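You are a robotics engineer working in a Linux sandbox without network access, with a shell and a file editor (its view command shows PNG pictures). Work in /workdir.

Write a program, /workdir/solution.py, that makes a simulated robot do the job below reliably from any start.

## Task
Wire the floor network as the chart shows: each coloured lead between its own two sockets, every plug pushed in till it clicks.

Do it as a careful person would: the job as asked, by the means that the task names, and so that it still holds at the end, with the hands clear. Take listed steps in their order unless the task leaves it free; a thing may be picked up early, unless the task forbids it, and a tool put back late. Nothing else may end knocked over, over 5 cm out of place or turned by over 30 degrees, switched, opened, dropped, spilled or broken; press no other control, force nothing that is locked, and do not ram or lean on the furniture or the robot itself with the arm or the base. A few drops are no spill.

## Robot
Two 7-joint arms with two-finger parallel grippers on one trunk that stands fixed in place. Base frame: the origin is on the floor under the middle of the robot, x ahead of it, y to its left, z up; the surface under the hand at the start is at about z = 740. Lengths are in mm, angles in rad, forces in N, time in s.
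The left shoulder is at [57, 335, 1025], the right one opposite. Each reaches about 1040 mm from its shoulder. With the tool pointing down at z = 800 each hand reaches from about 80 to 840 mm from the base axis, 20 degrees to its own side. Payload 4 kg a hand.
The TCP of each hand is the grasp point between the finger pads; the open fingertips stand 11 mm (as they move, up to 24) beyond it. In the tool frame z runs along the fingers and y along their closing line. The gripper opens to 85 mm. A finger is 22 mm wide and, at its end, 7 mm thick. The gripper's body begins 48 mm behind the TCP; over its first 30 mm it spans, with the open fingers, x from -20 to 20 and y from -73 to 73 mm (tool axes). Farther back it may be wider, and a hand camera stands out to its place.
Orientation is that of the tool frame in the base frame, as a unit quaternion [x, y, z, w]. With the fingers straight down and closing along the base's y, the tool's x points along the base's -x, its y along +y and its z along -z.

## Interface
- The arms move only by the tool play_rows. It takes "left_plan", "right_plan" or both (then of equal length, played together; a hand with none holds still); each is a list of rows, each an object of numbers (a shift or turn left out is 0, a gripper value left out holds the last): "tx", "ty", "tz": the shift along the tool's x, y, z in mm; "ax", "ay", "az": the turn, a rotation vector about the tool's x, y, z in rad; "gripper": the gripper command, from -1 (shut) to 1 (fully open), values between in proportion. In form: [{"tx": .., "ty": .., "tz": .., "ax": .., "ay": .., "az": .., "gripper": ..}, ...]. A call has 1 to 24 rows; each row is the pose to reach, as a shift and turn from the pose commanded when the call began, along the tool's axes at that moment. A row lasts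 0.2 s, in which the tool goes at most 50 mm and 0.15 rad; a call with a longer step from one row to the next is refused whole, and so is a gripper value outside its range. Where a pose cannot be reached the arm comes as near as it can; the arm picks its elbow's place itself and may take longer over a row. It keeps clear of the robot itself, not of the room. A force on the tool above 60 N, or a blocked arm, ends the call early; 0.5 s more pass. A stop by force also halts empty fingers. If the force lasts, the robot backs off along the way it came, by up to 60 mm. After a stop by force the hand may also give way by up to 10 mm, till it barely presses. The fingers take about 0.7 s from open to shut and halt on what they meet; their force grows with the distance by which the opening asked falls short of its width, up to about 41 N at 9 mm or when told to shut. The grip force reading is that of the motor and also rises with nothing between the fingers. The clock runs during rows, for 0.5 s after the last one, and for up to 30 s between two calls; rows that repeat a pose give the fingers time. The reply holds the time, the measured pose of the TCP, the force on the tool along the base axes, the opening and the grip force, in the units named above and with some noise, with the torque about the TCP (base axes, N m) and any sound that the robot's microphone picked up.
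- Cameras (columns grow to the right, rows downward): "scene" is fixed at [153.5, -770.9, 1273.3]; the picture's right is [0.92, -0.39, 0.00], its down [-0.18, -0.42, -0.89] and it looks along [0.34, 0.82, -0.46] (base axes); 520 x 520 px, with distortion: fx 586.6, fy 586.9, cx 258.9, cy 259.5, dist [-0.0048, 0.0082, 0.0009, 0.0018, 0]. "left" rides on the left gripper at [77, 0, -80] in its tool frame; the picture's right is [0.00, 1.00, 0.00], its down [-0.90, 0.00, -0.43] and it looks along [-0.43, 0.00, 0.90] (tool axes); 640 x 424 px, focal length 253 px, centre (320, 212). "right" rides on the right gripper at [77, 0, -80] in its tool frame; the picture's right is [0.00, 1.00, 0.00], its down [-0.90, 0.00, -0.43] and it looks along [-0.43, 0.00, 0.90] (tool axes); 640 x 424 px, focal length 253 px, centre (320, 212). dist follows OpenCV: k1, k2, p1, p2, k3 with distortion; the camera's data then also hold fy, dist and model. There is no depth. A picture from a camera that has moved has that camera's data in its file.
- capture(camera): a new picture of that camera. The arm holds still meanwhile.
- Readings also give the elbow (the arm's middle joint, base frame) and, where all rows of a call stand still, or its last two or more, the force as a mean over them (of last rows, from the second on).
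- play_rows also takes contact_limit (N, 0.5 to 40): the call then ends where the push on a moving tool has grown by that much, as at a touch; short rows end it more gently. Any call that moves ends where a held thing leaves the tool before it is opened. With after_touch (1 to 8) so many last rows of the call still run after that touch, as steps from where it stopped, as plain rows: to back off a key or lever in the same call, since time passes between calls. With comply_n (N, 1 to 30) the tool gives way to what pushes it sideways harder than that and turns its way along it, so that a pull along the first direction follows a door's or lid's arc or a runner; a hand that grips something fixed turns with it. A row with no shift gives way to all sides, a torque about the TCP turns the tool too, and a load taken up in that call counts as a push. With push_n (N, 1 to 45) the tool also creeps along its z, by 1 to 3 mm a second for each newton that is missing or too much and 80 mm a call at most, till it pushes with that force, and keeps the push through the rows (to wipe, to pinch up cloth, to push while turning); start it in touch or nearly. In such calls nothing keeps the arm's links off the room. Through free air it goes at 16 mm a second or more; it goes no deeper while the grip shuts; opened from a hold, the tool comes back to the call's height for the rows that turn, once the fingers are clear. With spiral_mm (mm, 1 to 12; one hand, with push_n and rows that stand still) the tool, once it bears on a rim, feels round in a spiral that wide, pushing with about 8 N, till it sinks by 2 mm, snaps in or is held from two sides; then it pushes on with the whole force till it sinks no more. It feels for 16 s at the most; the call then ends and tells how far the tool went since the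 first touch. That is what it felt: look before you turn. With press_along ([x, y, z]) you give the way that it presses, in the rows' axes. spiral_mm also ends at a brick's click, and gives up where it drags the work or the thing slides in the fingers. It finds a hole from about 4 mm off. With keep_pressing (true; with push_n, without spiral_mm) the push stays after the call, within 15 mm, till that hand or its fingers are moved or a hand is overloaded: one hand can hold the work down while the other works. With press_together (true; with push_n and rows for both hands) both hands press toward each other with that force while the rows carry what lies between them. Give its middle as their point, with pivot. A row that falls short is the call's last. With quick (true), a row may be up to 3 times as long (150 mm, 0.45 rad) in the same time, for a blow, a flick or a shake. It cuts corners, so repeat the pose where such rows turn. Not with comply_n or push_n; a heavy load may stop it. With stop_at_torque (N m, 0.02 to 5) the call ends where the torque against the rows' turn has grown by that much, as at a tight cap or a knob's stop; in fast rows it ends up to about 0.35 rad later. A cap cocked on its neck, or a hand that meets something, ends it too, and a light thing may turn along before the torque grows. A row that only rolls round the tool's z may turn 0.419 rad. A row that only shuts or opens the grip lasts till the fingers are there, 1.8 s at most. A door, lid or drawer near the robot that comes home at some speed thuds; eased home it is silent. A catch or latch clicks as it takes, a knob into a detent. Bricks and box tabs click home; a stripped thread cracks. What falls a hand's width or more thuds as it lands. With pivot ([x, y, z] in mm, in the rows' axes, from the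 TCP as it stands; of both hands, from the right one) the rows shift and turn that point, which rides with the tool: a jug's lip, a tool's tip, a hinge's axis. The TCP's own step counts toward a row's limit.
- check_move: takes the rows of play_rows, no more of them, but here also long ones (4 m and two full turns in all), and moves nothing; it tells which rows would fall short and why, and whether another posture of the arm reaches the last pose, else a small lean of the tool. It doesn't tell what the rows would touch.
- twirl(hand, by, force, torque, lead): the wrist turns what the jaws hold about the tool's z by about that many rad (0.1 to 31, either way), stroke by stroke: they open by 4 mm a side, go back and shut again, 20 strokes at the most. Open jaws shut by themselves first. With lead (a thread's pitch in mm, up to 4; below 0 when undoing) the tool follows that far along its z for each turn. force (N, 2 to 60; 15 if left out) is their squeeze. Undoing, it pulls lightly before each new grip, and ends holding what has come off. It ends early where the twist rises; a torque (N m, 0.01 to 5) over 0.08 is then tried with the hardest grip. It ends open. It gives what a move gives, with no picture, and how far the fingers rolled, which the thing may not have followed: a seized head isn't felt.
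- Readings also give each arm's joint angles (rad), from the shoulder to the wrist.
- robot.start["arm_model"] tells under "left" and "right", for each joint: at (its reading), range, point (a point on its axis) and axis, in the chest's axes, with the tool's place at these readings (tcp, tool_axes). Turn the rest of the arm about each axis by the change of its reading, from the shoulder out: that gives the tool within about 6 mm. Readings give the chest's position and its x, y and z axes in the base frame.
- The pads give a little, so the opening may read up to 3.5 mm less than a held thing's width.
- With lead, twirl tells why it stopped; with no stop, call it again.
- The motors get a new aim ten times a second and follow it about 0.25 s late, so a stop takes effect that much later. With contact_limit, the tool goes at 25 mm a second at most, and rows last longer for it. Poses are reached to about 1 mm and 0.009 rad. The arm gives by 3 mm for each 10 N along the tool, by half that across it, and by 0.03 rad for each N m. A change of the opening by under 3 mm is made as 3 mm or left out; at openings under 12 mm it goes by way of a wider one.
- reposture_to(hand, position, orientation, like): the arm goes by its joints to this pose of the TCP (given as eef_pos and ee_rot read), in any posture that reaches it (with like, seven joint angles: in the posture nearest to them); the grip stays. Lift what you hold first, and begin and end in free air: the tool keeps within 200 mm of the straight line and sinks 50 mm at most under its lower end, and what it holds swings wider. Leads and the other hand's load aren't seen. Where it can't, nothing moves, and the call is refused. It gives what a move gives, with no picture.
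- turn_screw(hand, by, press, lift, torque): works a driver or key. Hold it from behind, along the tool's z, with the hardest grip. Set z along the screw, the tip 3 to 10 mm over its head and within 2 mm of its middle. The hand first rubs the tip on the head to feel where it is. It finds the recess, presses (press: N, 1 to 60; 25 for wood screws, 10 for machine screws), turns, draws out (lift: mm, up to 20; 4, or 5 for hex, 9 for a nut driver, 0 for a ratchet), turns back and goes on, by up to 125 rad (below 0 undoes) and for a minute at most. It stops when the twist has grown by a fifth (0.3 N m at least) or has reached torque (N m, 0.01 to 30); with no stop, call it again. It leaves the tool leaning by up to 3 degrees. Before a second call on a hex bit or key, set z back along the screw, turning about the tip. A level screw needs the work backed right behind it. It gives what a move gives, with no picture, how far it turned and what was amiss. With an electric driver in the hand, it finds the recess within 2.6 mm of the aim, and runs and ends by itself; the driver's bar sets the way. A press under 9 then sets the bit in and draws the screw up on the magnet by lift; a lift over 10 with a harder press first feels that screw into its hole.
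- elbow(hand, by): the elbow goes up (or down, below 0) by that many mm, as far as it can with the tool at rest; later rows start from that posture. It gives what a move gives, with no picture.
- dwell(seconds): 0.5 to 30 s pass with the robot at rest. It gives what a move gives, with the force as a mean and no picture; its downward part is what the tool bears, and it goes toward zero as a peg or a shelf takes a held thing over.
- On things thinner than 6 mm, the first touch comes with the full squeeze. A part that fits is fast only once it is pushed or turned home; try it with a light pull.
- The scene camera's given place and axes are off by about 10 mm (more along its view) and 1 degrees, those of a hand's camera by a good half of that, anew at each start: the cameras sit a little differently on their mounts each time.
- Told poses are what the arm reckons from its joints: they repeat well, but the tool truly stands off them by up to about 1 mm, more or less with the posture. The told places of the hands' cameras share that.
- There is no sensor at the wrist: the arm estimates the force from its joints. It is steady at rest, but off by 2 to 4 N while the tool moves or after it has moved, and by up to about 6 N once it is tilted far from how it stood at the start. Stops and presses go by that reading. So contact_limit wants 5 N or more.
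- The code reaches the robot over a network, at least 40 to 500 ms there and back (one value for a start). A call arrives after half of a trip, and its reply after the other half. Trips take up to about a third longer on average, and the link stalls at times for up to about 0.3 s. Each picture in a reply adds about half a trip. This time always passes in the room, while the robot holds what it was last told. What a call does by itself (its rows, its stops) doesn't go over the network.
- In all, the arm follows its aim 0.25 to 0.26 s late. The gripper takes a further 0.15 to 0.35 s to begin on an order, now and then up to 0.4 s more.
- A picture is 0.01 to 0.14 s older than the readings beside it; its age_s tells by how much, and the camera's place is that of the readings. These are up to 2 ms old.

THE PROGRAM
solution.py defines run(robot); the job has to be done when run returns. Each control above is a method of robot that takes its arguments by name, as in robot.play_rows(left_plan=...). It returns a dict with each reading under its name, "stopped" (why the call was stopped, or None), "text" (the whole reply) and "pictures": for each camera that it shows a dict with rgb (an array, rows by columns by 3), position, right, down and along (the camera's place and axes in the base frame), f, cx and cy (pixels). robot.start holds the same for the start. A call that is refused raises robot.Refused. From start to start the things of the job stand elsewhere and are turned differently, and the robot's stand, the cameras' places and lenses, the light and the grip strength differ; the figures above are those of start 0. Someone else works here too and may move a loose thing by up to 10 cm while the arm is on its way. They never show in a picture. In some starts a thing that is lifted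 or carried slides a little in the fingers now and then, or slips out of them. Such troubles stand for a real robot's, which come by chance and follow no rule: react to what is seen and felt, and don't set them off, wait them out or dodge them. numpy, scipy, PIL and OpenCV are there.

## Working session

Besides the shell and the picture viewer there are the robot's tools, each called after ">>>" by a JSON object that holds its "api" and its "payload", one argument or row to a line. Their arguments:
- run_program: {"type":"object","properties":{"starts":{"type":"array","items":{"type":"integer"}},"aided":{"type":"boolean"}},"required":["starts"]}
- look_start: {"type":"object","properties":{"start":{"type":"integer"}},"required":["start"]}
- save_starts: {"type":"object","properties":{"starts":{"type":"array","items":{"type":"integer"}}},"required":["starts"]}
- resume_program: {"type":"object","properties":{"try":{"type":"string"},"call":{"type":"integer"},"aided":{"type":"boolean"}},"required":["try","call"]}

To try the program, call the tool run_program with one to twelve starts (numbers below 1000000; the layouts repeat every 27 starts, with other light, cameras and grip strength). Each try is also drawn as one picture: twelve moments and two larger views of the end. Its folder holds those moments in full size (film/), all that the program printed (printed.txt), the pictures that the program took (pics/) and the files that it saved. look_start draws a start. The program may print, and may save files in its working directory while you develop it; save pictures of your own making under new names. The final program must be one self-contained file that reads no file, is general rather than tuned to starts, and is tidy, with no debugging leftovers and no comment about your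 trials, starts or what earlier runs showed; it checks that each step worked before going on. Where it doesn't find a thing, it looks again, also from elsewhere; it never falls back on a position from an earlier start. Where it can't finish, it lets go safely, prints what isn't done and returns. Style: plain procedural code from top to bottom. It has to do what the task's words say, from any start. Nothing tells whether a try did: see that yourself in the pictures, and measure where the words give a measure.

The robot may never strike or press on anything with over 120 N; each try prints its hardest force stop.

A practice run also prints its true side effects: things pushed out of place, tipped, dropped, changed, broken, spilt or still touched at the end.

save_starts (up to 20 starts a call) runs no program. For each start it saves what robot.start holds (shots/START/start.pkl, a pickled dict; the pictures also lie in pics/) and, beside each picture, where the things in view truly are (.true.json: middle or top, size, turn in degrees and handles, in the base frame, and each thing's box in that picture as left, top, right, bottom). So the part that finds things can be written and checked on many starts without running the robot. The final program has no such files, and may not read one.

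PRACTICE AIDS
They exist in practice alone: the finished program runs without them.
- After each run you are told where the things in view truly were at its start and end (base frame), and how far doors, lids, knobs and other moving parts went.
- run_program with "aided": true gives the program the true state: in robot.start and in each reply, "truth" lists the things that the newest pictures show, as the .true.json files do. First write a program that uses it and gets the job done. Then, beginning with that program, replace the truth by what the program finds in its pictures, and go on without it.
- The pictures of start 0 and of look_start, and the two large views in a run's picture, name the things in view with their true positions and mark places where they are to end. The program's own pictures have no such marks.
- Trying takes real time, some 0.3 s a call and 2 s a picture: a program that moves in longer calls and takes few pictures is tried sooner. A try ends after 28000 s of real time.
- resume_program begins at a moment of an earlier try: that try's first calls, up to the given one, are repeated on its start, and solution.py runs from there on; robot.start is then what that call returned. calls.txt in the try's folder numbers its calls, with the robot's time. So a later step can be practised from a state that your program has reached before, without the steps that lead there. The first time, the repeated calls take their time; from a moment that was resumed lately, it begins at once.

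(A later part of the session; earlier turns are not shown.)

>>> {"api": "run_program", "payload": {
  "starts": [405,406,407,408,409,410,411,412,413,414,415,416]
}}

```text
start 405: the program ran to its end; ended at 655 s after 442 calls; force stops 0; side effects: none; picture: runs/050_start405/film.png
truly, at the start (base frame, mm): red lead middle [363.0, 169.0, 743.0]; red plug middle [346.0, 436.0, 747.0], turned 4.0 degrees; red plug middle [371.0, -98.0, 747.0], turned 179.0 degrees; green lead middle [402.0, -46.0, 743.0]; green plug middle [385.0, 222.0, 747.0], turned 2.0 degrees; green plug middle [405.0, -313.0, 747.0], turned 179.0 degrees; yellow lead middle [523.0, -58.0, 743.0]; yellow plug middle [529.0, 209.0, 747.0], turned -1.0 degrees; yellow plug middle [517.0, -326.0, 747.0], turned 179.0 degrees; blue lead middle [460.0, 66.0, 743.0]; blue plug middle [416.0, 330.0, 747.0], turned 9.0 degrees; blue plug middle [504.0, -198.0, 747.0], turned -171.0 degrees; white lead middle [498.0, 151.0, 743.0]; white plug middle [491.0, 419.0, 747.0], turned 1.0 degrees; white plug middle [505.0, -116.0, 747.0], turned -179.0 degrees
truly, at the end (base frame, mm): red lead middle [445.0, 228.0, 762.0]; red plug middle [559.0, 375.0, 782.0], turned -85.0 degrees; red plug middle [580.0, 100.0, 782.0], turned -86.0 degrees; green lead middle [434.0, 245.0, 761.0]; green plug middle [562.0, 344.0, 782.0], turned -86.0 degrees; green plug middle [575.0, 163.0, 782.0], turned -86.0 degrees; yellow lead middle [454.0, -53.0, 760.0]; yellow plug middle [587.0, 4.0, 782.0], turned -86.0 degrees; yellow plug middle [595.0, -105.0, 782.0], turned -86.0 degrees; blue lead middle [443.0, 157.0, 759.0]; blue plug middle [566.0, 280.0, 782.0], turned -86.0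 degrees; blue plug middle [582.0, 68.0, 782.0], turned -86.0 degrees; white lead middle [437.0, 172.0, 759.0]; white plug middle [569.0, 248.0, 782.0], turned -86.0 degrees; white plug middle [577.0, 131.0, 782.0], turned -85.0 degrees; wiring chart middle [813.0, 288.0, 862.0], turned -86.0 degrees
All plugs have clicked home.

start 406: the program ran to its end; ended at 715 s after 457 calls; force stops 0; side effects: none; picture: runs/050_start406/film.png
truly, at the start (base frame, mm): red lead middle [484.0, 307.0, 743.0]; red plug middle [491.0, 574.0, 747.0], turned -1.0 degrees; red plug middle [479.0, 39.0, 747.0], turned 179.0 degrees; green lead middle [525.0, 84.0, 743.0]; green plug middle [492.0, 350.0, 747.0], turned 7.0 degrees; green plug middle [558.0, -181.0, 747.0], turned -173.0 degrees; yellow lead middle [601.0, 18.0, 743.0]; yellow plug middle [546.0, 280.0, 747.0], turned 12.0 degrees; yellow plug middle [656.0, -243.0, 747.0], turned -168.0 degrees; blue lead middle [682.0, 324.0, 743.0]; blue plug middle [661.0, 591.0, 747.0], turned 5.0 degrees; blue plug middle [703.0, 57.0, 747.0], turned -175.0 degrees; white lead middle [648.0, 178.0, 743.0]; white plug middle [624.0, 445.0, 747.0], turned 5.0 degrees; white plug middle [671.0, -88.0, 747.0], turned -175.0 degrees
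truly, at the end (base frame, mm): red lead middle [572.0, 277.0, 764.0]; red plug middle [680.0, 427.0, 782.0], turned -83.0 degrees; red plug middle [713.0, 152.0, 782.0], turned -84.0 degrees; green lead middle [561.0, 287.0, 759.0]; green plug middle [684.0, 396.0, 782.0], turned -83.0 degrees; green plug middle [705.0, 216.0, 782.0], turned -83.0 degrees; yellow lead middle [593.0, -6.0, 760.0]; yellow plug middle [724.0, 57.0, 782.0], turned -83.0 degrees; yellow plug middle [736.0, -51.0, 782.0], turned -83.0 degrees; blue lead middle [575.0, 201.0, 759.0]; blue plug middle [691.0, 332.0, 782.0], turned -83.0 degrees; blue plug middle [716.0, 121.0, 782.0], turned -84.0 degrees; white lead middle [567.0, 214.0, 760.0]; white plug middle [694.0, 300.0, 782.0], turned -83.0 degrees; white plug middle [709.0, 184.0, 782.0], turned -83.0 degrees; wiring chart middle [931.0, 355.0, 862.0], turned -82.0 degrees
All plugs have clicked home.

start 407: the program ran to its end; ended at 862 s after 480 calls; force stops 0; side effects: none; picture: runs/050_start407/film.png
truly, at the start (base frame, mm): red lead middle [500.0, 353.0, 744.0]; red plug middle [446.0, 613.0, 747.0], turned 6.0 degrees; red plug middle [607.0, 111.0, 747.0], turned -148.0 degrees; green lead middle [504.0, 164.0, 743.0]; green plug middle [436.0, 423.0, 747.0], turned 13.0 degrees; green plug middle [559.0, -97.0, 747.0], turned -176.0 degrees; yellow lead middle [514.0, 109.0, 744.0]; yellow plug middle [527.0, 375.0, 747.0], turned 1.0 degrees; yellow plug middle [518.0, -157.0, 747.0], turned -169.0 degrees; blue lead middle [592.0, 139.0, 743.0]; blue plug middle [556.0, 404.0, 747.0], turned 8.0 degrees; blue plug middle [628.0, -126.0, 747.0], turned -172.0 degrees; white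 lead middle [643.0, 194.0, 743.0]; white plug middle [621.0, 460.0, 747.0], turned 5.0 degrees; white plug middle [664.0, -73.0, 747.0], turned -175.0 degrees
truly, at the end (base frame, mm): red lead middle [547.0, 303.0, 759.0]; red plug middle [645.0, 464.0, 782.0], turned -80.0 degrees; red plug middle [692.0, 191.0, 782.0], turned -80.0 degrees; green lead middle [535.0, 313.0, 760.0]; green plug middle [650.0, 432.0, 782.0], turned -80.0 degrees; green plug middle [681.0, 254.0, 782.0], turned -80.0 degrees; yellow lead middle [582.0, 26.0, 759.0]; yellow plug middle [709.0, 96.0, 782.0], turned -80.0 degrees; yellow plug middle [727.0, -11.0, 781.0], turned -80.0 degrees; blue lead middle [572.0, 206.0, 756.0]; blue plug middle [661.0, 369.0, 782.0], turned -79.0 degrees; blue plug middle [698.0, 159.0, 782.0], turned -80.0 degrees; white lead middle [588.0, 250.0, 761.0]; white plug middle [667.0, 338.0, 782.0], turned -80.0 degrees; white plug middle [687.0, 222.0, 782.0], turned -80.0 degrees; wiring chart middle [904.0, 415.0, 862.0], turned -78.0 degrees
All plugs have clicked home.

start 408: the program ran to its end; ended at 661 s after 443 calls; force stops 0; side effects: none; picture: runs/050_start408/film.png
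truly, at the start (base frame, mm): red lead middle [412.0, 95.0, 743.0]; red plug middle [483.0, 352.0, 747.0], turned -13.0 degrees; red plug middle [343.0, -164.0, 747.0], turned 165.0 degrees; green lead middle [402.0, -10.0, 743.0]; green plug middle [445.0, 255.0, 747.0], turned -6.0 degrees; green plug middle [357.0, -274.0, 747.0], turned 170.0 degrees; yellow lead middle [416.0, -117.0, 743.0]; yellow plug middle [499.0, 134.0, 747.0], turned -29.0 degrees; yellow plug middle [379.0, -381.0, 747.0], turned 175.0 degrees; blue lead middle [523.0, 86.0, 743.0]; blue plug middle [603.0, 341.0, 747.0], turned -17.0 degrees; blue plug middle [447.0, -171.0, 747.0], turned 163.0 degrees; white lead middle [522.0, -115.0, 743.0]; white plug middle [563.0, 150.0, 747.0], turned -10.0 degrees; white plug middle [483.0, -379.0, 747.0], turned 171.0 degrees
truly, at the end (base frame, mm): red lead middle [481.0, 145.0, 761.0]; red plug middle [624.0, 265.0, 782.0], turned -98.0 degrees; red plug middle [586.0, -9.0, 782.0], turned -98.0 degrees; green lead middle [473.0, 158.0, 761.0]; green plug middle [620.0, 233.0, 782.0], turned -97.0 degrees; green plug middle [595.0, 54.0, 782.0], turned -97.0 degrees; yellow lead middle [431.0, -132.0, 760.0]; yellow plug middle [573.0, -105.0, 782.0], turned -98.0 degrees; yellow plug middle [558.0, -212.0, 782.0], turned -98.0 degrees; blue lead middle [471.0, 82.0, 758.0]; blue plug middle [611.0, 170.0, 782.0], turned -98.0 degrees; blue plug middle [582.0, -41.0, 782.0], turned -98.0 degrees; white lead middle [463.0, 73.0, 759.0]; white plug middle [607.0, 138.0, 782.0], turned -98.0 degrees; white plug middle [590.0, 22.0, 782.0], turned -98.0 degrees; wiring chart middle [846.0, 141.0, 862.0], turned -94.0 degrees
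All plugs have clicked home.

start 409: the program ran to its end; ended at 755 s after 489 calls; force stops 0; side effects: none; picture: runs/050_start409/film.png
truly, at the start (base frame, mm): red lead middle [461.0, 251.0, 743.0]; red plug middle [481.0, 518.0, 747.0], turned -4.0 degrees; red plug middle [444.0, -16.0, 747.0], turned 179.0 degrees; green lead middle [556.0, -139.0, 743.0]; green plug middle [485.0, 118.0, 747.0], turned 9.0 degrees; green plug middle [651.0, -389.0, 747.0], turned -159.0 degrees; yellow lead middle [586.0, -59.0, 743.0]; yellow plug middle [556.0, 206.0, 747.0], turned 3.0 degrees; yellow plug middle [600.0, -323.0, 747.0], turned 170.0 degrees; blue lead middle [581.0, 138.0, 744.0]; blue plug middle [573.0, 405.0, 747.0], turned 0.0 degrees; blue plug middle [578.0, -129.0, 747.0], turned 174.0 degrees; white lead middle [678.0, -66.0, 743.0]; white plug middle [616.0, 194.0, 747.0], turned 13.0 degrees; white plug middle [740.0, -326.0, 747.0], turned -166.0 degrees; wiring chart middle [853.0, 234.0, 862.0], turned -82.0 degrees
truly, at the end (base frame, mm): red lead middle [528.0, 146.0, 761.0]; red plug middle [631.0, 300.0, 782.0], turned -82.0 degrees; red plug middle [672.0, 26.0, 782.0], turned -82.0 degrees; green lead middle [529.0, 131.0, 759.0]; green plug middle [636.0, 268.0, 782.0], turned -82.0 degrees; green plug middle [662.0, 89.0, 782.0], turned -81.0 degrees; yellow lead middle [557.0, -132.0, 761.0]; yellow plug middle [685.0, -69.0, 782.0], turned -82.0 degrees; yellow plug middle [702.0, -177.0, 782.0], turned -82.0 degrees; blue lead middle [545.0, 65.0, 760.0]; blue plug middle [645.0, 205.0, 782.0], turned -81.0 degrees; blue plug middle [676.0, -6.0, 782.0], turned -81.0 degrees; white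 lead middle [535.0, 62.0, 757.0]; white plug middle [650.0, 173.0, 782.0], turned -81.0 degrees; white plug middle [667.0, 57.0, 782.0], turned -81.0 degrees; wiring chart middle [853.0, 234.0, 862.0], turned -82.0 degrees
All plugs have clicked home.

start 410: the program ran to its end; ended at 687 s after 408 calls; force stops 0; side effects: none; picture: runs/050_start410/film.png
truly, at the start (base frame, mm): red lead middle [313.0, 116.0, 743.0]; red plug middle [283.0, 382.0, 747.0], turned 6.0 degrees; red plug middle [342.0, -150.0, 747.0], turned -174.0 degrees; green lead middle [373.0, -128.0, 743.0]; green plug middle [363.0, 139.0, 747.0], turned 2.0 degrees; green plug middle [383.0, -395.0, 747.0], turned -178.0 degrees; yellow lead middle [438.0, -50.0, 745.0]; yellow plug middle [378.0, 210.0, 747.0], turned 13.0 degrees; yellow plug middle [496.0, -310.0, 747.0], turned -165.0 degrees; blue lead middle [405.0, 84.0, 744.0]; blue plug middle [327.0, 340.0, 747.0], turned 16.0 degrees; blue plug middle [479.0, -173.0, 747.0], turned -164.0 degrees; white lead middle [547.0, 171.0, 743.0]; white plug middle [524.0, 437.0, 747.0], turned 5.0 degrees; white plug middle [570.0, -96.0, 747.0], turned -175.0 degrees; wiring chart middle [771.0, 242.0, 862.0], turned -87.0 degrees
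truly, at the end (base frame, mm): red lead middle [429.0, 167.0, 760.0]; red plug middle [537.0, 317.0, 782.0], turned -83.0 degrees; red plug middle [569.0, 42.0, 782.0], turned -84.0 degrees; green lead middle [417.0, 177.0, 760.0]; green plug middle [541.0, 285.0, 782.0], turned -83.0 degrees; green plug middle [561.0, 106.0, 782.0], turned -83.0 degrees; yellow lead middle [449.0, -118.0, 759.0]; yellow plug middle [580.0, -53.0, 782.0], turned -84.0 degrees; yellow plug middle [592.0, -161.0, 782.0], turned -84.0 degrees; blue lead middle [462.0, 53.0, 765.0]; blue plug middle [548.0, 222.0, 782.0], turned -83.0 degrees; blue plug middle [572.0, 10.0, 782.0], turned -83.0 degrees; white lead middle [433.0, 81.0, 757.0]; white plug middle [551.0, 190.0, 782.0], turned -82.0 degrees; white plug middle [565.0, 74.0, 782.0], turned -83.0 degrees; wiring chart middle [771.0, 242.0, 862.0], turned -87.0 degrees
All plugs have clicked home.

start 411: the program ran to its end; ended at 699 s after 420 calls; force stops 0; side effects: none; picture: runs/050_start411/film.png
truly, at the start (base frame, mm): red lead middle [408.0, 133.0, 743.0]; red plug middle [465.0, 394.0, 747.0], turned -12.0 degrees; red plug middle [361.0, -130.0, 747.0], turned 170.0 degrees; green lead middle [437.0, 41.0, 744.0]; green plug middle [415.0, 306.0, 747.0], turned 6.0 degrees; green plug middle [422.0, -224.0, 747.0], turned 169.0 degrees; yellow lead middle [419.0, 66.0, 744.0]; yellow plug middle [473.0, 328.0, 747.0], turned -9.0 degrees; yellow plug middle [375.0, -197.0, 747.0], turned 176.0 degrees; blue lead middle [579.0, 149.0, 743.0]; blue plug middle [585.0, 417.0, 747.0], turned -1.0 degrees; blue plug middle [574.0, -118.0, 747.0], turned 179.0 degrees; white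 lead middle [540.0, 6.0, 743.0]; white plug middle [535.0, 273.0, 747.0], turned 1.0 degrees; white plug middle [545.0, -262.0, 747.0], turned -179.0 degrees; wiring chart middle [836.0, 251.0, 862.0], turned -88.0 degrees
truly, at the end (base frame, mm): red lead middle [492.0, 174.0, 761.0]; red plug middle [622.0, 305.0, 782.0], turned -92.0 degrees; red plug middle [612.0, 28.0, 782.0], turned -92.0 degrees; green lead middle [489.0, 163.0, 759.0]; green plug middle [620.0, 273.0, 782.0], turned -92.0 degrees; green plug middle [614.0, 92.0, 782.0], turned -91.0 degrees; yellow lead middle [470.0, -109.0, 760.0]; yellow plug middle [609.0, -67.0, 782.0], turned -92.0 degrees; yellow plug middle [605.0, -176.0, 782.0], turned -92.0 degrees; blue lead middle [483.0, 100.0, 759.0]; blue plug middle [618.0, 209.0, 782.0], turned -92.0 degrees; blue plug middle [611.0, -4.0, 782.0], turned -92.0 degrees; white lead middle [484.0, 87.0, 761.0]; white plug middle [617.0, 177.0, 782.0], turned -92.0 degrees; white plug middle [613.0, 60.0, 782.0], turned -91.0 degrees; wiring chart middle [836.0, 251.0, 862.0], turned -88.0 degrees
All plugs have clicked home.

start 412: the program ran to its end; ended at 691 s after 409 calls; force stops 0; side effects: none; picture: runs/050_start412/film.png
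truly, at the start (base frame, mm): red lead middle [373.0, 337.0, 743.0]; red plug middle [361.0, 604.0, 747.0], turned 2.0 degrees; red plug middle [386.0, 70.0, 747.0], turned -178.0 degrees; green lead middle [412.0, 227.0, 744.0]; green plug middle [324.0, 473.0, 747.0], turned 34.0 degrees; green plug middle [442.0, -37.0, 747.0], turned -175.0 degrees; yellow lead middle [555.0, -16.0, 743.0]; yellow plug middle [552.0, 250.0, 747.0], turned 9.0 degrees; yellow plug middle [562.0, -282.0, 747.0], turned -174.0 degrees; blue lead middle [519.0, 286.0, 744.0]; blue plug middle [513.0, 554.0, 747.0], turned 2.0 degrees; blue plug middle [505.0, 20.0, 747.0], turned 169.0 degrees; white lead middle [541.0, 76.0, 744.0]; white plug middle [483.0, 336.0, 747.0], turned 12.0 degrees; white plug middle [597.0, -184.0, 747.0], turned -169.0 degrees
truly, at the end (base frame, mm): red lead middle [446.0, 298.0, 763.0]; red plug middle [540.0, 457.0, 782.0], turned -78.0 degrees; red plug middle [599.0, 187.0, 782.0], turned -78.0 degrees; green lead middle [436.0, 307.0, 759.0]; green plug middle [547.0, 426.0, 782.0], turned -78.0 degrees; green plug middle [585.0, 249.0, 782.0], turned -78.0 degrees; yellow lead middle [495.0, 18.0, 760.0]; yellow plug middle [619.0, 92.0, 782.0], turned -78.0 degrees; yellow plug middle [642.0, -14.0, 782.0], turned -78.0 degrees; blue lead middle [454.0, 230.0, 759.0]; blue plug middle [560.0, 363.0, 782.0], turned -78.0 degrees; blue plug middle [605.0, 155.0, 782.0], turned -78.0 degrees; white lead middle [452.0, 226.0, 758.0]; white plug middle [567.0, 332.0, 782.0], turned -78.0 degrees; white plug middle [592.0, 217.0, 782.0], turned -77.0 degrees; wiring chart middle [777.0, 443.0, 862.0], turned -70.0 degrees
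All plugs have clicked home.

start 413: the program ran to its end; ended at 686 s after 401 calls; force stops 0; side effects: none; picture: runs/050_start413/film.png
truly, at the start (base frame, mm): red lead middle [351.0, 183.0, 743.0]; red plug middle [341.0, 450.0, 747.0], turned 2.0 degrees; red plug middle [362.0, -85.0, 747.0], turned -178.0 degrees; green lead middle [395.0, 66.0, 743.0]; green plug middle [384.0, 333.0, 747.0], turned 3.0 degrees; green plug middle [407.0, -201.0, 747.0], turned -178.0 degrees; yellow lead middle [466.0, -26.0, 743.0]; yellow plug middle [428.0, 235.0, 747.0], turned -3.0 degrees; yellow plug middle [539.0, -283.0, 747.0], turned -164.0 degrees; blue lead middle [513.0, 209.0, 743.0]; blue plug middle [451.0, 469.0, 747.0], turned 13.0 degrees; blue plug middle [575.0, -51.0, 747.0], turned -167.0 degrees; white lead middle [491.0, 97.0, 743.0]; white plug middle [493.0, 364.0, 747.0], turned -5.0 degrees; white plug middle [515.0, -169.0, 747.0], turned -170.0 degrees; wiring chart middle [765.0, 325.0, 862.0], turned -85.0 degrees
truly, at the end (base frame, mm): red lead middle [431.0, 235.0, 764.0]; red plug middle [534.0, 390.0, 782.0], turned -80.0 degrees; red plug middle [578.0, 117.0, 782.0], turned -81.0 degrees; green lead middle [425.0, 243.0, 762.0]; green plug middle [539.0, 359.0, 782.0], turned -81.0 degrees; green plug middle [568.0, 180.0, 782.0], turned -80.0 degrees; yellow lead middle [465.0, -46.0, 759.0]; yellow plug middle [593.0, 22.0, 782.0], turned -81.0 degrees; yellow plug middle [610.0, -85.0, 781.0], turned -81.0 degrees; blue lead middle [439.0, 160.0, 759.0]; blue plug middle [549.0, 295.0, 782.0], turned -81.0 degrees; blue plug middle [582.0, 85.0, 782.0], turned -80.0 degrees; white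 lead middle [429.0, 179.0, 759.0]; white plug middle [554.0, 264.0, 782.0], turned -81.0 degrees; white plug middle [573.0, 149.0, 782.0], turned -80.0 degrees; wiring chart middle [765.0, 325.0, 862.0], turned -85.0 degrees
All plugs have clicked home.

start 414: the program ran to its end; ended at 733 s after 472 calls; force stops 0; side effects: none; picture: runs/050_start414/film.png
truly, at the start (base frame, mm): red lead middle [462.0, 269.0, 743.0]; red plug middle [440.0, 536.0, 747.0], turned 5.0 degrees; red plug middle [482.0, 3.0, 747.0], turned -175.0 degrees; green lead middle [451.0, 90.0, 743.0]; green plug middle [402.0, 352.0, 747.0], turned 11.0 degrees; green plug middle [500.0, -173.0, 747.0], turned -169.0 degrees; yellow lead middle [529.0, 31.0, 743.0]; yellow plug middle [486.0, 294.0, 747.0], turned 3.0 degrees; yellow plug middle [593.0, -229.0, 747.0], turned -166.0 degrees; blue lead middle [613.0, 311.0, 743.0]; blue plug middle [553.0, 571.0, 747.0], turned 13.0 degrees; blue plug middle [674.0, 50.0, 747.0], turned -167.0 degrees; white lead middle [614.0, 140.0, 743.0]; white plug middle [551.0, 399.0, 747.0], turned 19.0 degrees; white plug middle [648.0, -125.0, 747.0], turned -175.0 degrees; wiring chart middle [844.0, 434.0, 862.0], turned -80.0 degrees
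truly, at the end (base frame, mm): red lead middle [517.0, 296.0, 759.0]; red plug middle [605.0, 463.0, 782.0], turned -77.0 degrees; red plug middle [668.0, 193.0, 782.0], turned -77.0 degrees; green lead middle [501.0, 315.0, 761.0]; green plug middle [612.0, 432.0, 782.0], turned -77.0 degrees; green plug middle [654.0, 255.0, 782.0], turned -77.0 degrees; yellow lead middle [568.0, 23.0, 760.0]; yellow plug middle [690.0, 100.0, 782.0], turned -77.0 degrees; yellow plug middle [715.0, -6.0, 782.0], turned -77.0 degrees; blue lead middle [528.0, 223.0, 758.0]; blue plug middle [627.0, 369.0, 782.0], turned -76.0 degrees; blue plug middle [676.0, 162.0, 782.0], turned -77.0 degrees; white lead middle [515.0, 242.0, 760.0]; white plug middle [634.0, 338.0, 782.0], turned -76.0 degrees; white plug middle [661.0, 224.0, 782.0], turned -76.0 degrees; wiring chart middle [844.0, 434.0, 862.0], turned -80.0 degrees
All plugs have clicked home.

start 415: the program ran to its end; ended at 764 s after 430 calls; force stops 0; side effects: none; picture: runs/050_start415/film.png
truly, at the start (base frame, mm): red lead middle [313.0, 272.0, 743.0]; red plug middle [271.0, 536.0, 747.0], turned 9.0 degrees; red plug middle [355.0, 8.0, 747.0], turned -171.0 degrees; green lead middle [465.0, 162.0, 744.0]; green plug middle [353.0, 405.0, 747.0], turned 24.0 degrees; green plug middle [586.0, -76.0, 747.0], turned -152.0 degrees; yellow lead middle [459.0, -78.0, 743.0]; yellow plug middle [425.0, 187.0, 747.0], turned 9.0 degrees; yellow plug middle [508.0, -340.0, 747.0], turned -165.0 degrees; blue lead middle [491.0, 213.0, 744.0]; blue plug middle [481.0, 480.0, 747.0], turned 1.0 degrees; blue plug middle [491.0, -54.0, 747.0], turned 178.0 degrees; white lead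 middle [540.0, 27.0, 743.0]; white plug middle [524.0, 294.0, 747.0], turned 4.0 degrees; white plug middle [536.0, -239.0, 747.0], turned -180.0 degrees; wiring chart middle [764.0, 363.0, 862.0], turned -78.0 degrees
truly, at the end (base frame, mm): red lead middle [436.0, 239.0, 766.0]; red plug middle [540.0, 391.0, 782.0], turned -81.0 degrees; red plug middle [581.0, 118.0, 782.0], turned -82.0 degrees; green lead middle [433.0, 232.0, 760.0]; green plug middle [545.0, 360.0, 782.0], turned -81.0 degrees; green plug middle [572.0, 181.0, 782.0], turned -81.0 degrees; yellow lead middle [467.0, -44.0, 759.0]; yellow plug middle [596.0, 23.0, 782.0], turned -82.0 degrees; yellow plug middle [612.0, -85.0, 782.0], turned -81.0 degrees; blue lead middle [438.0, 176.0, 761.0]; blue plug middle [554.0, 296.0, 782.0], turned -81.0 degrees; blue plug middle [586.0, 86.0, 782.0], turned -81.0 degrees; white lead middle [441.0, 158.0, 761.0]; white plug middle [559.0, 265.0, 782.0], turned -81.0 degrees; white plug middle [577.0, 149.0, 782.0], turned -81.0 degrees; wiring chart middle [764.0, 363.0, 862.0], turned -78.0 degrees
All plugs have clicked home.

start 416: the program ran to its end; ended at 754 s after 417 calls; force stops 0; side effects: none; picture: runs/050_start416/film.png
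truly, at the start (base frame, mm): red lead middle [523.0, 262.0, 743.0]; red plug middle [484.0, 526.0, 747.0], turned 8.0 degrees; red plug middle [563.0, -3.0, 747.0], turned -171.0 degrees; green lead middle [455.0, 36.0, 743.0]; green plug middle [419.0, 301.0, 747.0], turned 8.0 degrees; green plug middle [491.0, -229.0, 747.0], turned -172.0 degrees; yellow lead middle [526.0, -49.0, 743.0]; yellow plug middle [473.0, 213.0, 747.0], turned 11.0 degrees; yellow plug middle [578.0, -311.0, 747.0], turned -169.0 degrees; blue lead middle [567.0, 165.0, 743.0]; blue plug middle [526.0, 429.0, 747.0], turned 5.0 degrees; blue plug middle [626.0, -96.0, 747.0], turned -163.0 degrees; white lead middle [608.0, 22.0, 743.0]; white plug middle [604.0, 290.0, 747.0], turned 1.0 degrees; white plug middle [611.0, -246.0, 747.0], turned -179.0 degrees
truly, at the end (base frame, mm): red lead middle [528.0, 144.0, 757.0]; red plug middle [638.0, 304.0, 782.0], turned -87.0 degrees; red plug middle [652.0, 28.0, 782.0], turned -87.0 degrees; green lead middle [509.0, 175.0, 761.0]; green plug middle [640.0, 272.0, 782.0], turned -87.0 degrees; green plug middle [649.0, 92.0, 782.0], turned -87.0 degrees; yellow lead middle [522.0, -121.0, 760.0]; yellow plug middle [657.0, -68.0, 782.0], turned -87.0 degrees; yellow plug middle [662.0, -177.0, 782.0], turned -87.0 degrees; blue lead middle [517.0, 99.0, 759.0]; blue plug middle [643.0, 208.0, 782.0], turned -87.0 degrees; blue plug middle [653.0, -4.0, 782.0], turned -87.0 degrees; white lead middle [516.0, 95.0, 761.0]; white plug middle [644.0, 176.0, 782.0], turned -88.0 degrees; white plug middle [650.0, 60.0, 782.0], turned -87.0 degrees; wiring chart middle [869.0, 214.0, 862.0], turned -87.0 degrees
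All plugs have clicked home.
```

>>> {"api": "run_program", "payload": {
  "starts": [417,418,419,420,421,422,423,424,425,426,427,428]
}}

```text
start 417: the program ran to its end; ended at 676 s after 466 calls; force stops 0; side effects: none; picture: runs/051_start417/film.png
truly, at the start (base frame, mm): red lead middle [415.0, -113.0, 743.0]; red plug middle [450.0, 153.0, 747.0], turned -8.0 degrees; red plug middle [380.0, -378.0, 747.0], turned 172.0 degrees; green lead middle [429.0, -222.0, 743.0]; green plug middle [455.0, 42.0, 747.0], turned 3.0 degrees; green plug middle [370.0, -482.0, 747.0], turned 167.0 degrees; yellow lead middle [534.0, -360.0, 744.0]; yellow plug middle [525.0, -94.0, 747.0], turned -1.0 degrees; yellow plug middle [532.0, -626.0, 747.0], turned 178.0 degrees; blue lead middle [494.0, -149.0, 743.0]; blue plug middle [511.0, 118.0, 747.0], turned 1.0 degrees; blue plug middle [438.0, -409.0, 747.0], turned 159.0 degrees; white lead middle [546.0, -279.0, 743.0]; white plug middle [643.0, -30.0, 747.0], turned -21.0 degrees; white plug middle [448.0, -529.0, 747.0], turned 158.0 degrees
truly, at the end (base frame, mm): red lead middle [543.0, -74.0, 760.0]; red plug middle [694.0, 39.0, 782.0], turned -102.0 degrees; red plug middle [636.0, -231.0, 782.0], turned -102.0 degrees; green lead middle [536.0, -59.0, 760.0]; green plug middle [687.0, 8.0, 782.0], turned -102.0 degrees; green plug middle [651.0, -169.0, 782.0], turned -102.0 degrees; yellow lead middle [474.0, -344.0, 758.0]; yellow plug middle [618.0, -326.0, 782.0], turned -102.0 degrees; yellow plug middle [595.0, -433.0, 781.0], turned -102.0 degrees; blue lead middle [523.0, -137.0, 758.0]; blue plug middle [674.0, -55.0, 782.0], turned -102.0 degrees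; blue plug middle [631.0, -263.0, 782.0], turned -102.0 degrees; white lead middle [527.0, -158.0, 758.0]; white plug middle [668.0, -86.0, 782.0], turned -101.0 degrees; white plug middle [644.0, -201.0, 782.0], turned -100.0 degrees; wiring chart middle [886.0, -62.0, 862.0], turned -100.0 degrees
All plugs have clicked home.

start 418: the program ran to its end; ended at 774 s after 459 calls; force stops 0; side effects: none; picture: runs/051_start418/film.png
truly, at the start (base frame, mm): red lead middle [459.0, 86.0, 743.0]; red plug middle [503.0, 349.0, 747.0], turned -7.0 degrees; red plug middle [384.0, -170.0, 747.0], turned 157.0 degrees; green lead middle [496.0, -30.0, 744.0]; green plug middle [563.0, 227.0, 747.0], turned -23.0 degrees; green plug middle [407.0, -275.0, 747.0], turned 142.0 degrees; yellow lead middle [429.0, -141.0, 743.0]; yellow plug middle [549.0, 96.0, 747.0], turned -19.0 degrees; yellow plug middle [306.0, -379.0, 747.0], turned 153.0 degrees; blue lead middle [638.0, 135.0, 744.0]; blue plug middle [750.0, 377.0, 747.0], turned -22.0 degrees; blue plug middle [487.0, -82.0, 752.0], turned 131.0 degrees; white lead middle [554.0, -83.0, 743.0]; white plug middle [616.0, 177.0, 747.0], turned -14.0 degrees; white plug middle [490.0, -343.0, 747.0], turned 166.0 degrees; separator leaflet middle [790.0, -368.0, 873.0], turned 76.0 degrees
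truly, at the end (base frame, mm): red lead middle [550.0, 92.0, 763.0]; red plug middle [705.0, 196.0, 782.0], turned -103.0 degrees; red plug middle [639.0, -72.0, 782.0], turned -104.0 degrees; green lead middle [545.0, 103.0, 758.0]; green plug middle [697.0, 166.0, 782.0], turned -104.0 degrees; green plug middle [654.0, -11.0, 782.0], turned -103.0 degrees; yellow lead middle [472.0, -178.0, 760.0]; yellow plug middle [616.0, -165.0, 782.0], turned -104.0 degrees; yellow plug middle [589.0, -271.0, 782.0], turned -104.0 degrees; blue lead middle [527.0, 20.0, 762.0]; blue plug middle [682.0, 103.0, 782.0], turned -104.0 degrees; blue plug middle [631.0, -103.0, 782.0], turned -104.0 degrees; white lead middle [525.0, 31.0, 759.0]; white plug middle [674.0, 72.0, 782.0], turned -104.0 degrees; white plug middle [646.0, -41.0, 782.0], turned -103.0 degrees; wiring chart middle [899.0, 94.0, 862.0], turned -106.0 degrees
All plugs have clicked home.

start 419: the program ran to its end; ended at 673 s after 419 calls; force stops 0; side effects: none; picture: runs/051_start419/film.png
truly, at the start (base frame, mm): red lead middle [371.0, 18.0, 743.0]; red plug middle [394.0, 285.0, 747.0], turned -6.0 degrees; red plug middle [365.0, -249.0, 747.0], turned -176.0 degrees; green lead middle [364.0, -194.0, 743.0]; green plug middle [403.0, 71.0, 747.0], turned -8.0 degrees; green plug middle [326.0, -459.0, 747.0], turned 172.0 degrees; yellow lead middle [498.0, -360.0, 743.0]; yellow plug middle [555.0, -99.0, 747.0], turned -12.0 degrees; yellow plug middle [440.0, -621.0, 747.0], turned 168.0 degrees; blue lead middle [436.0, -114.0, 743.0]; blue plug middle [420.0, 153.0, 747.0], turned 3.0 degrees; blue plug middle [452.0, -381.0, 747.0], turned -177.0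 degrees; white lead middle [546.0, -263.0, 743.0]; white plug middle [578.0, 3.0, 747.0], turned -7.0 degrees; white plug middle [515.0, -529.0, 747.0], turned 173.0 degrees; separator leaflet middle [772.0, -429.0, 873.0], turned 82.0 degrees
truly, at the end (base frame, mm): red lead middle [487.0, 7.0, 763.0]; red plug middle [630.0, 125.0, 782.0], turned -98.0 degrees; red plug middle [592.0, -149.0, 782.0], turned -98.0 degrees; green lead middle [480.0, 21.0, 760.0]; green plug middle [626.0, 93.0, 782.0], turned -98.0 degrees; green plug middle [601.0, -86.0, 782.0], turned -98.0 degrees; yellow lead middle [436.0, -271.0, 759.0]; yellow plug middle [578.0, -244.0, 782.0], turned -98.0 degrees; yellow plug middle [563.0, -353.0, 782.0], turned -98.0 degrees; blue lead middle [471.0, -61.0, 761.0]; blue plug middle [617.0, 30.0, 782.0], turned -98.0 degrees; blue plug middle [587.0, -181.0, 782.0], turned -98.0 degrees; white lead middle [468.0, -65.0, 758.0]; white plug middle [612.0, -2.0, 782.0], turned -98.0 degrees; white plug middle [596.0, -118.0, 782.0], turned -98.0 degrees; wiring chart middle [847.0, 25.0, 862.0], turned -99.0 degrees
All plugs have clicked home.

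start 420: the program ran to its end; ended at 743 s after 420 calls; force stops 0; side effects: none; picture: runs/051_start420/film.png
truly, at the start (base frame, mm): red lead middle [438.0, 209.0, 743.0]; red plug middle [411.0, 475.0, 747.0], turned 6.0 degrees; red plug middle [465.0, -57.0, 747.0], turned -174.0 degrees; green lead middle [428.0, 62.0, 743.0]; green plug middle [407.0, 329.0, 747.0], turned 8.0 degrees; green plug middle [440.0, -206.0, 747.0], turned -178.0 degrees; yellow lead middle [588.0, -49.0, 743.0]; yellow plug middle [587.0, 219.0, 747.0], turned 4.0 degrees; yellow plug middle [581.0, -316.0, 747.0], turned 178.0 degrees; blue lead middle [603.0, 266.0, 743.0]; blue plug middle [612.0, 531.0, 747.0], turned -11.0 degrees; blue plug middle [614.0, -1.0, 747.0], turned 176.0 degrees; white lead middle [555.0, 85.0, 743.0]; white plug middle [515.0, 350.0, 747.0], turned 9.0 degrees; white plug middle [596.0, -179.0, 747.0], turned -171.0 degrees; wiring chart middle [831.0, 287.0, 862.0], turned -88.0 degrees
truly, at the end (base frame, mm): red lead middle [491.0, 235.0, 761.0]; red plug middle [607.0, 377.0, 782.0], turned -86.0 degrees; red plug middle [625.0, 101.0, 782.0], turned -87.0 degrees; green lead middle [480.0, 249.0, 761.0]; green plug middle [609.0, 346.0, 782.0], turned -86.0 degrees; green plug middle [621.0, 165.0, 782.0], turned -86.0 degrees; yellow lead middle [497.0, -50.0, 759.0]; yellow plug middle [631.0, 5.0, 782.0], turned -87.0 degrees; yellow plug middle [638.0, -104.0, 782.0], turned -86.0 degrees; blue lead middle [518.0, 151.0, 759.0]; blue plug middle [613.0, 282.0, 782.0], turned -87.0 degrees; blue plug middle [627.0, 69.0, 782.0], turned -86.0 degrees; white lead middle [483.0, 174.0, 758.0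]; white plug middle [615.0, 250.0, 782.0], turned -86.0 degrees; white plug middle [623.0, 133.0, 782.0], turned -86.0 degrees; wiring chart middle [831.0, 287.0, 862.0], turned -88.0 degrees
All plugs have clicked home.

start 421: the program ran to its end; ended at 652 s after 416 calls; force stops 0; side effects: none; picture: runs/051_start421/film.png
truly, at the start (base frame, mm): red lead middle [380.0, -47.0, 743.0]; red plug middle [409.0, 219.0, 747.0], turned -6.0 degrees; red plug middle [348.0, -313.0, 747.0], turned 173.0 degrees; green lead middle [341.0, -204.0, 743.0]; green plug middle [378.0, 61.0, 747.0], turned -8.0 degrees; green plug middle [304.0, -469.0, 747.0], turned 172.0 degrees; yellow lead middle [413.0, -266.0, 744.0]; yellow plug middle [439.0, 0.0, 747.0], turned -1.0 degrees; yellow plug middle [387.0, -532.0, 747.0], turned 173.0 degrees; blue lead middle [433.0, -63.0, 744.0]; blue plug middle [462.0, 203.0, 747.0], turned -5.0 degrees; blue plug middle [379.0, -323.0, 747.0], turned 158.0 degrees; white lead middle [489.0, -103.0, 743.0]; white plug middle [540.0, 159.0, 747.0], turned -11.0 degrees; white plug middle [438.0, -366.0, 747.0], turned 169.0 degrees; wiring chart middle [786.0, 18.0, 862.0], turned -100.0 degrees
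truly, at the end (base frame, mm): red lead middle [437.0, 0.0, 763.0]; red plug middle [578.0, 117.0, 782.0], turned -97.0 degrees; red plug middle [543.0, -157.0, 782.0], turned -97.0 degrees; green lead middle [430.0, -3.0, 760.0]; green plug middle [574.0, 86.0, 782.0], turned -97.0 degrees; green plug middle [551.0, -94.0, 782.0], turned -97.0 degrees; yellow lead middle [390.0, -281.0, 759.0]; yellow plug middle [531.0, -252.0, 782.0], turned -97.0 degrees; yellow plug middle [518.0, -361.0, 782.0], turned -97.0 degrees; blue lead middle [423.0, -71.0, 759.0]; blue plug middle [566.0, 22.0, 782.0], turned -98.0 degrees; blue plug middle [539.0, -189.0, 782.0], turned -97.0 degrees; white lead middle [421.0, -87.0, 761.0]; white plug middle [562.0, -10.0, 782.0], turned -96.0 degrees; white plug middle [547.0, -126.0, 782.0], turned -97.0 degrees; wiring chart middle [786.0, 18.0, 862.0], turned -100.0 degrees
All plugs have clicked home.

start 422: the program ran to its end; ended at 624 s after 414 calls; force stops 0; side effects: none; picture: runs/051_start422/film.png
truly, at the start (base frame, mm): red lead middle [408.0, 240.0, 743.0]; red plug middle [371.0, 505.0, 747.0], turned 8.0 degrees; red plug middle [445.0, -24.0, 747.0], turned -172.0 degrees; green lead middle [455.0, 64.0, 743.0]; green plug middle [418.0, 329.0, 747.0], turned 8.0 degrees; green plug middle [493.0, -201.0, 747.0], turned -172.0 degrees; yellow lead middle [614.0, -64.0, 743.0]; yellow plug middle [510.0, 182.0, 747.0], turned 23.0 degrees; yellow plug middle [719.0, -310.0, 747.0], turned -157.0 degrees; blue lead middle [565.0, 243.0, 743.0]; blue plug middle [455.0, 487.0, 747.0], turned 24.0 degrees; blue plug middle [676.0, 0.0, 747.0], turned -156.0 degrees; white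 lead middle [584.0, 109.0, 743.0]; white plug middle [470.0, 351.0, 747.0], turned 25.0 degrees; white plug middle [699.0, -133.0, 747.0], turned -155.0 degrees
truly, at the end (base frame, mm): red lead middle [517.0, 240.0, 763.0]; red plug middle [604.0, 403.0, 782.0], turned -76.0 degrees; red plug middle [672.0, 135.0, 782.0], turned -76.0 degrees; green lead middle [505.0, 249.0, 759.0]; green plug middle [612.0, 372.0, 782.0], turned -76.0 degrees; green plug middle [657.0, 197.0, 782.0], turned -76.0 degrees; yellow lead middle [575.0, -37.0, 760.0]; yellow plug middle [696.0, 42.0, 782.0], turned -76.0 degrees; yellow plug middle [723.0, -64.0, 782.0], turned -76.0 degrees; blue lead middle [530.0, 167.0, 759.0]; blue plug middle [628.0, 310.0, 782.0], turned -76.0 degrees; blue plug middle [680.0, 104.0, 782.0], turned -76.0 degrees; white lead middle [524.0, 170.0, 760.0]; white plug middle [636.0, 279.0, 782.0], turned -76.0 degrees; white plug middle [665.0, 166.0, 782.0], turned -76.0 degrees; wiring chart middle [836.0, 412.0, 862.0], turned -72.0 degrees
All plugs have clicked home.

start 423: the program ran to its end; ended at 769 s after 452 calls; force stops 0; side effects: none; picture: runs/051_start423/film.png
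truly, at the start (base frame, mm): red lead middle [334.0, 219.0, 743.0]; red plug middle [300.0, 484.0, 747.0], turned 7.0 degrees; red plug middle [368.0, -46.0, 747.0], turned -173.0 degrees; green lead middle [488.0, 48.0, 744.0]; green plug middle [363.0, 284.0, 747.0], turned 33.0 degrees; green plug middle [601.0, -195.0, 747.0], turned -154.0 degrees; yellow lead middle [442.0, 106.0, 743.0]; yellow plug middle [352.0, 356.0, 747.0], turned 20.0 degrees; yellow plug middle [525.0, -146.0, 747.0], turned -165.0 degrees; blue lead middle [452.0, 90.0, 744.0]; blue plug middle [413.0, 347.0, 747.0], turned 25.0 degrees; blue plug middle [459.0, -174.0, 747.0], turned -169.0 degrees; white lead middle [540.0, 175.0, 743.0]; white plug middle [469.0, 433.0, 747.0], turned 15.0 degrees; white plug middle [611.0, -83.0, 747.0], turned -165.0 degrees; wiring chart middle [763.0, 433.0, 862.0], turned -71.0 degrees
truly, at the end (base frame, mm): red lead middle [442.0, 282.0, 763.0]; red plug middle [538.0, 438.0, 782.0], turned -79.0 degrees; red plug middle [592.0, 167.0, 782.0], turned -79.0 degrees; green lead middle [437.0, 274.0, 759.0]; green plug middle [544.0, 407.0, 782.0], turned -78.0 degrees; green plug middle [579.0, 229.0, 782.0], turned -79.0 degrees; yellow lead middle [485.0, 0.0, 759.0]; yellow plug middle [611.0, 72.0, 782.0], turned -79.0 degrees; yellow plug middle [632.0, -34.0, 781.0], turned -79.0 degrees; blue lead middle [447.0, 213.0, 761.0]; blue plug middle [557.0, 344.0, 782.0], turned -79.0 degrees; blue plug middle [598.0, 135.0, 782.0], turned -79.0 degrees; white lead middle [454.0, 197.0, 759.0]; white plug middle [563.0, 313.0, 782.0], turned -79.0 degrees; white plug middle [586.0, 198.0, 782.0], turned -78.0 degrees; wiring chart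 middle [763.0, 433.0, 862.0], turned -71.0 degrees
All plugs have clicked home.

start 424: the program ran to its end; ended at 706 s after 446 calls; force stops 0; side effects: none; picture: runs/051_start424/film.png
truly, at the start (base frame, mm): red lead middle [439.0, 309.0, 743.0]; red plug middle [415.0, 576.0, 747.0], turned 5.0 degrees; red plug middle [463.0, 43.0, 747.0], turned -175.0 degrees; green lead middle [509.0, 180.0, 743.0]; green plug middle [445.0, 440.0, 747.0], turned 14.0 degrees; green plug middle [572.0, -80.0, 747.0], turned -166.0 degrees; yellow lead middle [722.0, 3.0, 743.0]; yellow plug middle [669.0, 263.0, 747.0], turned 15.0 degrees; yellow plug middle [722.0, -261.0, 747.0], turned 173.0 degrees; blue lead middle [557.0, 212.0, 743.0]; blue plug middle [494.0, 472.0, 747.0], turned 14.0 degrees; blue plug middle [619.0, -48.0, 747.0], turned -166.0 degrees; white lead middle [662.0, 171.0, 743.0]; white plug middle [642.0, 436.0, 747.0], turned 4.0 degrees; white plug middle [692.0, -93.0, 747.0], turned -176.0 degrees
truly, at the end (base frame, mm): red lead middle [550.0, 336.0, 764.0]; red plug middle [650.0, 492.0, 782.0], turned -80.0 degrees; red plug middle [697.0, 219.0, 782.0], turned -81.0 degrees; green lead middle [540.0, 343.0, 759.0]; green plug middle [656.0, 460.0, 782.0], turned -80.0 degrees; green plug middle [686.0, 282.0, 782.0], turned -80.0 degrees; yellow lead middle [587.0, 57.0, 760.0]; yellow plug middle [713.0, 124.0, 782.0], turned -81.0 degrees; yellow plug middle [732.0, 17.0, 782.0], turned -80.0 degrees; blue lead middle [555.0, 266.0, 758.0]; blue plug middle [666.0, 397.0, 782.0], turned -80.0 degrees; blue plug middle [703.0, 187.0, 782.0], turned -80.0 degrees; white lead middle [548.0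, 276.0, 760.0]; white plug middle [670.0, 366.0, 782.0], turned -80.0 degrees; white plug middle [692.0, 250.0, 782.0], turned -80.0 degrees; wiring chart middle [889.0, 460.0, 862.0], turned -75.0 degrees
All plugs have clicked home.

start 425: the program ran to its end; ended at 650 s after 457 calls; force stops 0; side effects: none; picture: runs/051_start425/film.png
truly, at the start (base frame, mm): red lead middle [372.0, 129.0, 743.0]; red plug middle [380.0, 396.0, 747.0], turned -2.0 degrees; red plug middle [363.0, -139.0, 747.0], turned 178.0 degrees; green lead middle [523.0, -142.0, 743.0]; green plug middle [592.0, 115.0, 747.0], turned -10.0 degrees; green plug middle [465.0, -401.0, 747.0], turned 176.0 degrees; yellow lead middle [516.0, -142.0, 744.0]; yellow plug middle [483.0, 123.0, 747.0], turned 7.0 degrees; yellow plug middle [551.0, -407.0, 747.0], turned -172.0 degrees; blue lead middle [539.0, 124.0, 744.0]; blue plug middle [587.0, 387.0, 747.0], turned -6.0 degrees; blue plug middle [453.0, -126.0, 747.0], turned 150.0 degrees; white lead middle [556.0, -28.0, 745.0]; white plug middle [548.0, 230.0, 747.0], turned -16.0 degrees; white plug middle [585.0, -289.0, 747.0], turned 174.0 degrees; wiring chart middle [835.0, 215.0, 862.0], turned -92.0 degrees
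truly, at the end (base frame, mm): red lead middle [500.0, 178.0, 760.0]; red plug middle [630.0, 310.0, 782.0], turned -92.0 degrees; red plug middle [620.0, 33.0, 782.0], turned -92.0 degrees; green lead middle [510.0, 155.0, 762.0]; green plug middle [628.0, 277.0, 782.0], turned -92.0 degrees; green plug middle [622.0, 97.0, 782.0], turned -91.0 degrees; yellow lead middle [478.0, -105.0, 760.0]; yellow plug middle [616.0, -63.0, 782.0], turned -92.0 degrees; yellow plug middle [612.0, -172.0, 782.0], turned -92.0 degrees; blue lead middle [492.0, 104.0, 758.0]; blue plug middle [626.0, 214.0, 782.0], turned -92.0 degrees; blue plug middle [618.0, 1.0, 782.0], turned -92.0 degrees; white lead middle [512.0, 77.0, 757.0]; white plug middle [625.0, 181.0, 782.0], turned -92.0 degrees; white plug middle [620.0, 64.0, 782.0], turned -91.0 degrees; wiring chart middle [835.0, 215.0, 862.0], turned -92.0 degrees
All plugs have clicked home.

start 426: the program ran to its end; ended at 703 s after 409 calls; force stops 0; side effects: none; picture: runs/051_start426/film.png
truly, at the start (base frame, mm): red lead middle [474.0, 313.0, 743.0]; red plug middle [508.0, 579.0, 747.0], turned -7.0 degrees; red plug middle [419.0, 52.0, 747.0], turned 159.0 degrees; green lead middle [438.0, 44.0, 743.0]; green plug middle [431.0, 311.0, 747.0], turned 2.0 degrees; green plug middle [446.0, -224.0, 747.0], turned -178.0 degrees; yellow lead middle [547.0, -67.0, 743.0]; yellow plug middle [514.0, 198.0, 747.0], turned 7.0 degrees; yellow plug middle [581.0, -332.0, 747.0], turned -173.0 degrees; blue lead middle [626.0, 297.0, 743.0]; blue plug middle [608.0, 563.0, 747.0], turned 4.0 degrees; blue plug middle [645.0, 30.0, 747.0], turned -176.0 degrees; white lead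 middle [604.0, 20.0, 743.0]; white plug middle [595.0, 287.0, 747.0], turned 2.0 degrees; white plug middle [613.0, -247.0, 747.0], turned -178.0 degrees; wiring chart middle [877.0, 360.0, 862.0], turned -88.0 degrees
truly, at the end (base frame, mm): red lead middle [525.0, 246.0, 761.0]; red plug middle [634.0, 395.0, 782.0], turned -84.0 degrees; red plug middle [664.0, 121.0, 782.0], turned -84.0 degrees; green lead middle [514.0, 253.0, 760.0]; green plug middle [636.0, 363.0, 782.0], turned -83.0 degrees; green plug middle [657.0, 184.0, 782.0], turned -83.0 degrees; yellow lead middle [544.0, -36.0, 760.0]; yellow plug middle [675.0, 25.0, 782.0], turned -84.0 degrees; yellow plug middle [687.0, -83.0, 782.0], turned -83.0 degrees; blue lead middle [527.0, 179.0, 758.0]; blue plug middle [644.0, 301.0, 782.0], turned -85.0 degrees; blue plug middle [668.0, 89.0, 781.0], turned -83.0 degrees; white lead middle [524.0, 171.0, 759.0]; white plug middle [648.0, 268.0, 782.0], turned -84.0 degrees; white plug middle [661.0, 152.0, 782.0], turned -83.0 degrees; wiring chart middle [877.0, 360.0, 862.0], turned -88.0 degrees
All plugs have clicked home.

start 427: the program ran to its end; ended at 737 s after 429 calls; force stops 0; side effects: none; picture: runs/051_start427/film.png
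truly, at the start (base frame, mm): red lead middle [362.0, 142.0, 743.0]; red plug middle [377.0, 409.0, 747.0], turned -3.0 degrees; red plug middle [347.0, -125.0, 747.0], turned 177.0 degrees; green lead middle [413.0, -48.0, 743.0]; green plug middle [482.0, 210.0, 747.0], turned -15.0 degrees; green plug middle [343.0, -306.0, 747.0], turned 165.0 degrees; yellow lead middle [498.0, -169.0, 743.0]; yellow plug middle [577.0, 86.0, 747.0], turned -13.0 degrees; yellow plug middle [425.0, -426.0, 747.0], turned 164.0 degrees; blue lead middle [561.0, 113.0, 743.0]; blue plug middle [542.0, 380.0, 747.0], turned 4.0 degrees; blue plug middle [580.0, -154.0, 747.0], turned -176.0 degrees; white lead middle [532.0, -42.0, 744.0]; white plug middle [525.0, 223.0, 747.0], turned -6.0 degrees; white plug middle [512.0, -304.0, 747.0], turned 161.0 degrees
truly, at the end (base frame, mm): red lead middle [488.0, 101.0, 763.0]; red plug middle [622.0, 229.0, 782.0], turned -93.0 degrees; red plug middle [604.0, -47.0, 782.0], turned -94.0 degrees; green lead middle [480.0, 111.0, 759.0]; green plug middle [620.0, 197.0, 782.0], turned -94.0 degrees; green plug middle [609.0, 17.0, 782.0], turned -93.0 degrees; yellow lead middle [459.0, -181.0, 759.0]; yellow plug middle [599.0, -143.0, 782.0], turned -94.0 degrees; yellow plug middle [592.0, -252.0, 782.0], turned -94.0 degrees; blue lead middle [515.0, -16.0, 761.0]; blue plug middle [616.0, 133.0, 782.0], turned -93.0 degrees; blue plug middle [603.0, -79.0, 782.0], turned -93.0 degrees; white lead middle [473.0, 42.0, 759.0]; white plug middle [614.0, 102.0, 782.0], turned -94.0 degrees; white plug middle [607.0, -15.0, 782.0], turned -93.0 degrees; wiring chart middle [844.0, 152.0, 862.0], turned -90.0 degrees
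All plugs have clicked home.

start 428: the program ran to its end; ended at 589 s after 400 calls; force stops 0; side effects: none; picture: runs/051_start428/film.png
truly, at the start (base frame, mm): red lead middle [430.0, 226.0, 743.0]; red plug middle [450.0, 492.0, 747.0], turned -4.0 degrees; red plug middle [410.0, -41.0, 747.0], turned 176.0 degrees; green lead middle [511.0, 98.0, 743.0]; green plug middle [567.0, 360.0, 747.0], turned -13.0 degrees; green plug middle [459.0, -164.0, 747.0], turned 168.0 degrees; yellow lead middle [494.0, -156.0, 744.0]; yellow plug middle [399.0, 86.0, 749.0], turned 37.0 degrees; yellow plug middle [518.0, -420.0, 747.0], turned -179.0 degrees; blue lead middle [594.0, 197.0, 743.0]; blue plug middle [580.0, 464.0, 747.0], turned 3.0 degrees; blue plug middle [601.0, -70.0, 747.0], turned 178.0 degrees; white lead middle [609.0, -32.0, 743.0]; white plug middle [563.0, 232.0, 747.0], turned 10.0 degrees; white plug middle [651.0, -295.0, 747.0], turned -172.0 degrees; wiring chart middle [871.0, 225.0, 862.0], turned -95.0 degrees
truly, at the end (base frame, mm): red lead middle [516.0, 159.0, 763.0]; red plug middle [636.0, 297.0, 782.0], turned -88.0 degrees; red plug middle [646.0, 21.0, 782.0], turned -88.0 degrees; green lead middle [508.0, 157.0, 759.0]; green plug middle [637.0, 265.0, 782.0], turned -87.0 degrees; green plug middle [644.0, 85.0, 782.0], turned -88.0 degrees; yellow lead middle [515.0, -126.0, 760.0]; yellow plug middle [649.0, -75.0, 782.0], turned -88.0 degrees; yellow plug middle [653.0, -184.0, 782.0], turned -88.0 degrees; blue lead middle [512.0, 90.0, 758.0]; blue plug middle [639.0, 202.0, 782.0], turned -88.0 degrees; blue plug middle [647.0, -11.0, 781.0], turned -88.0 degrees; white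 lead middle [509.0, 86.0, 758.0]; white plug middle [640.0, 170.0, 782.0], turned -88.0 degrees; white plug middle [645.0, 53.0, 782.0], turned -88.0 degrees; wiring chart middle [871.0, 225.0, 862.0], turned -95.0 degrees
All plugs have clicked home.
```

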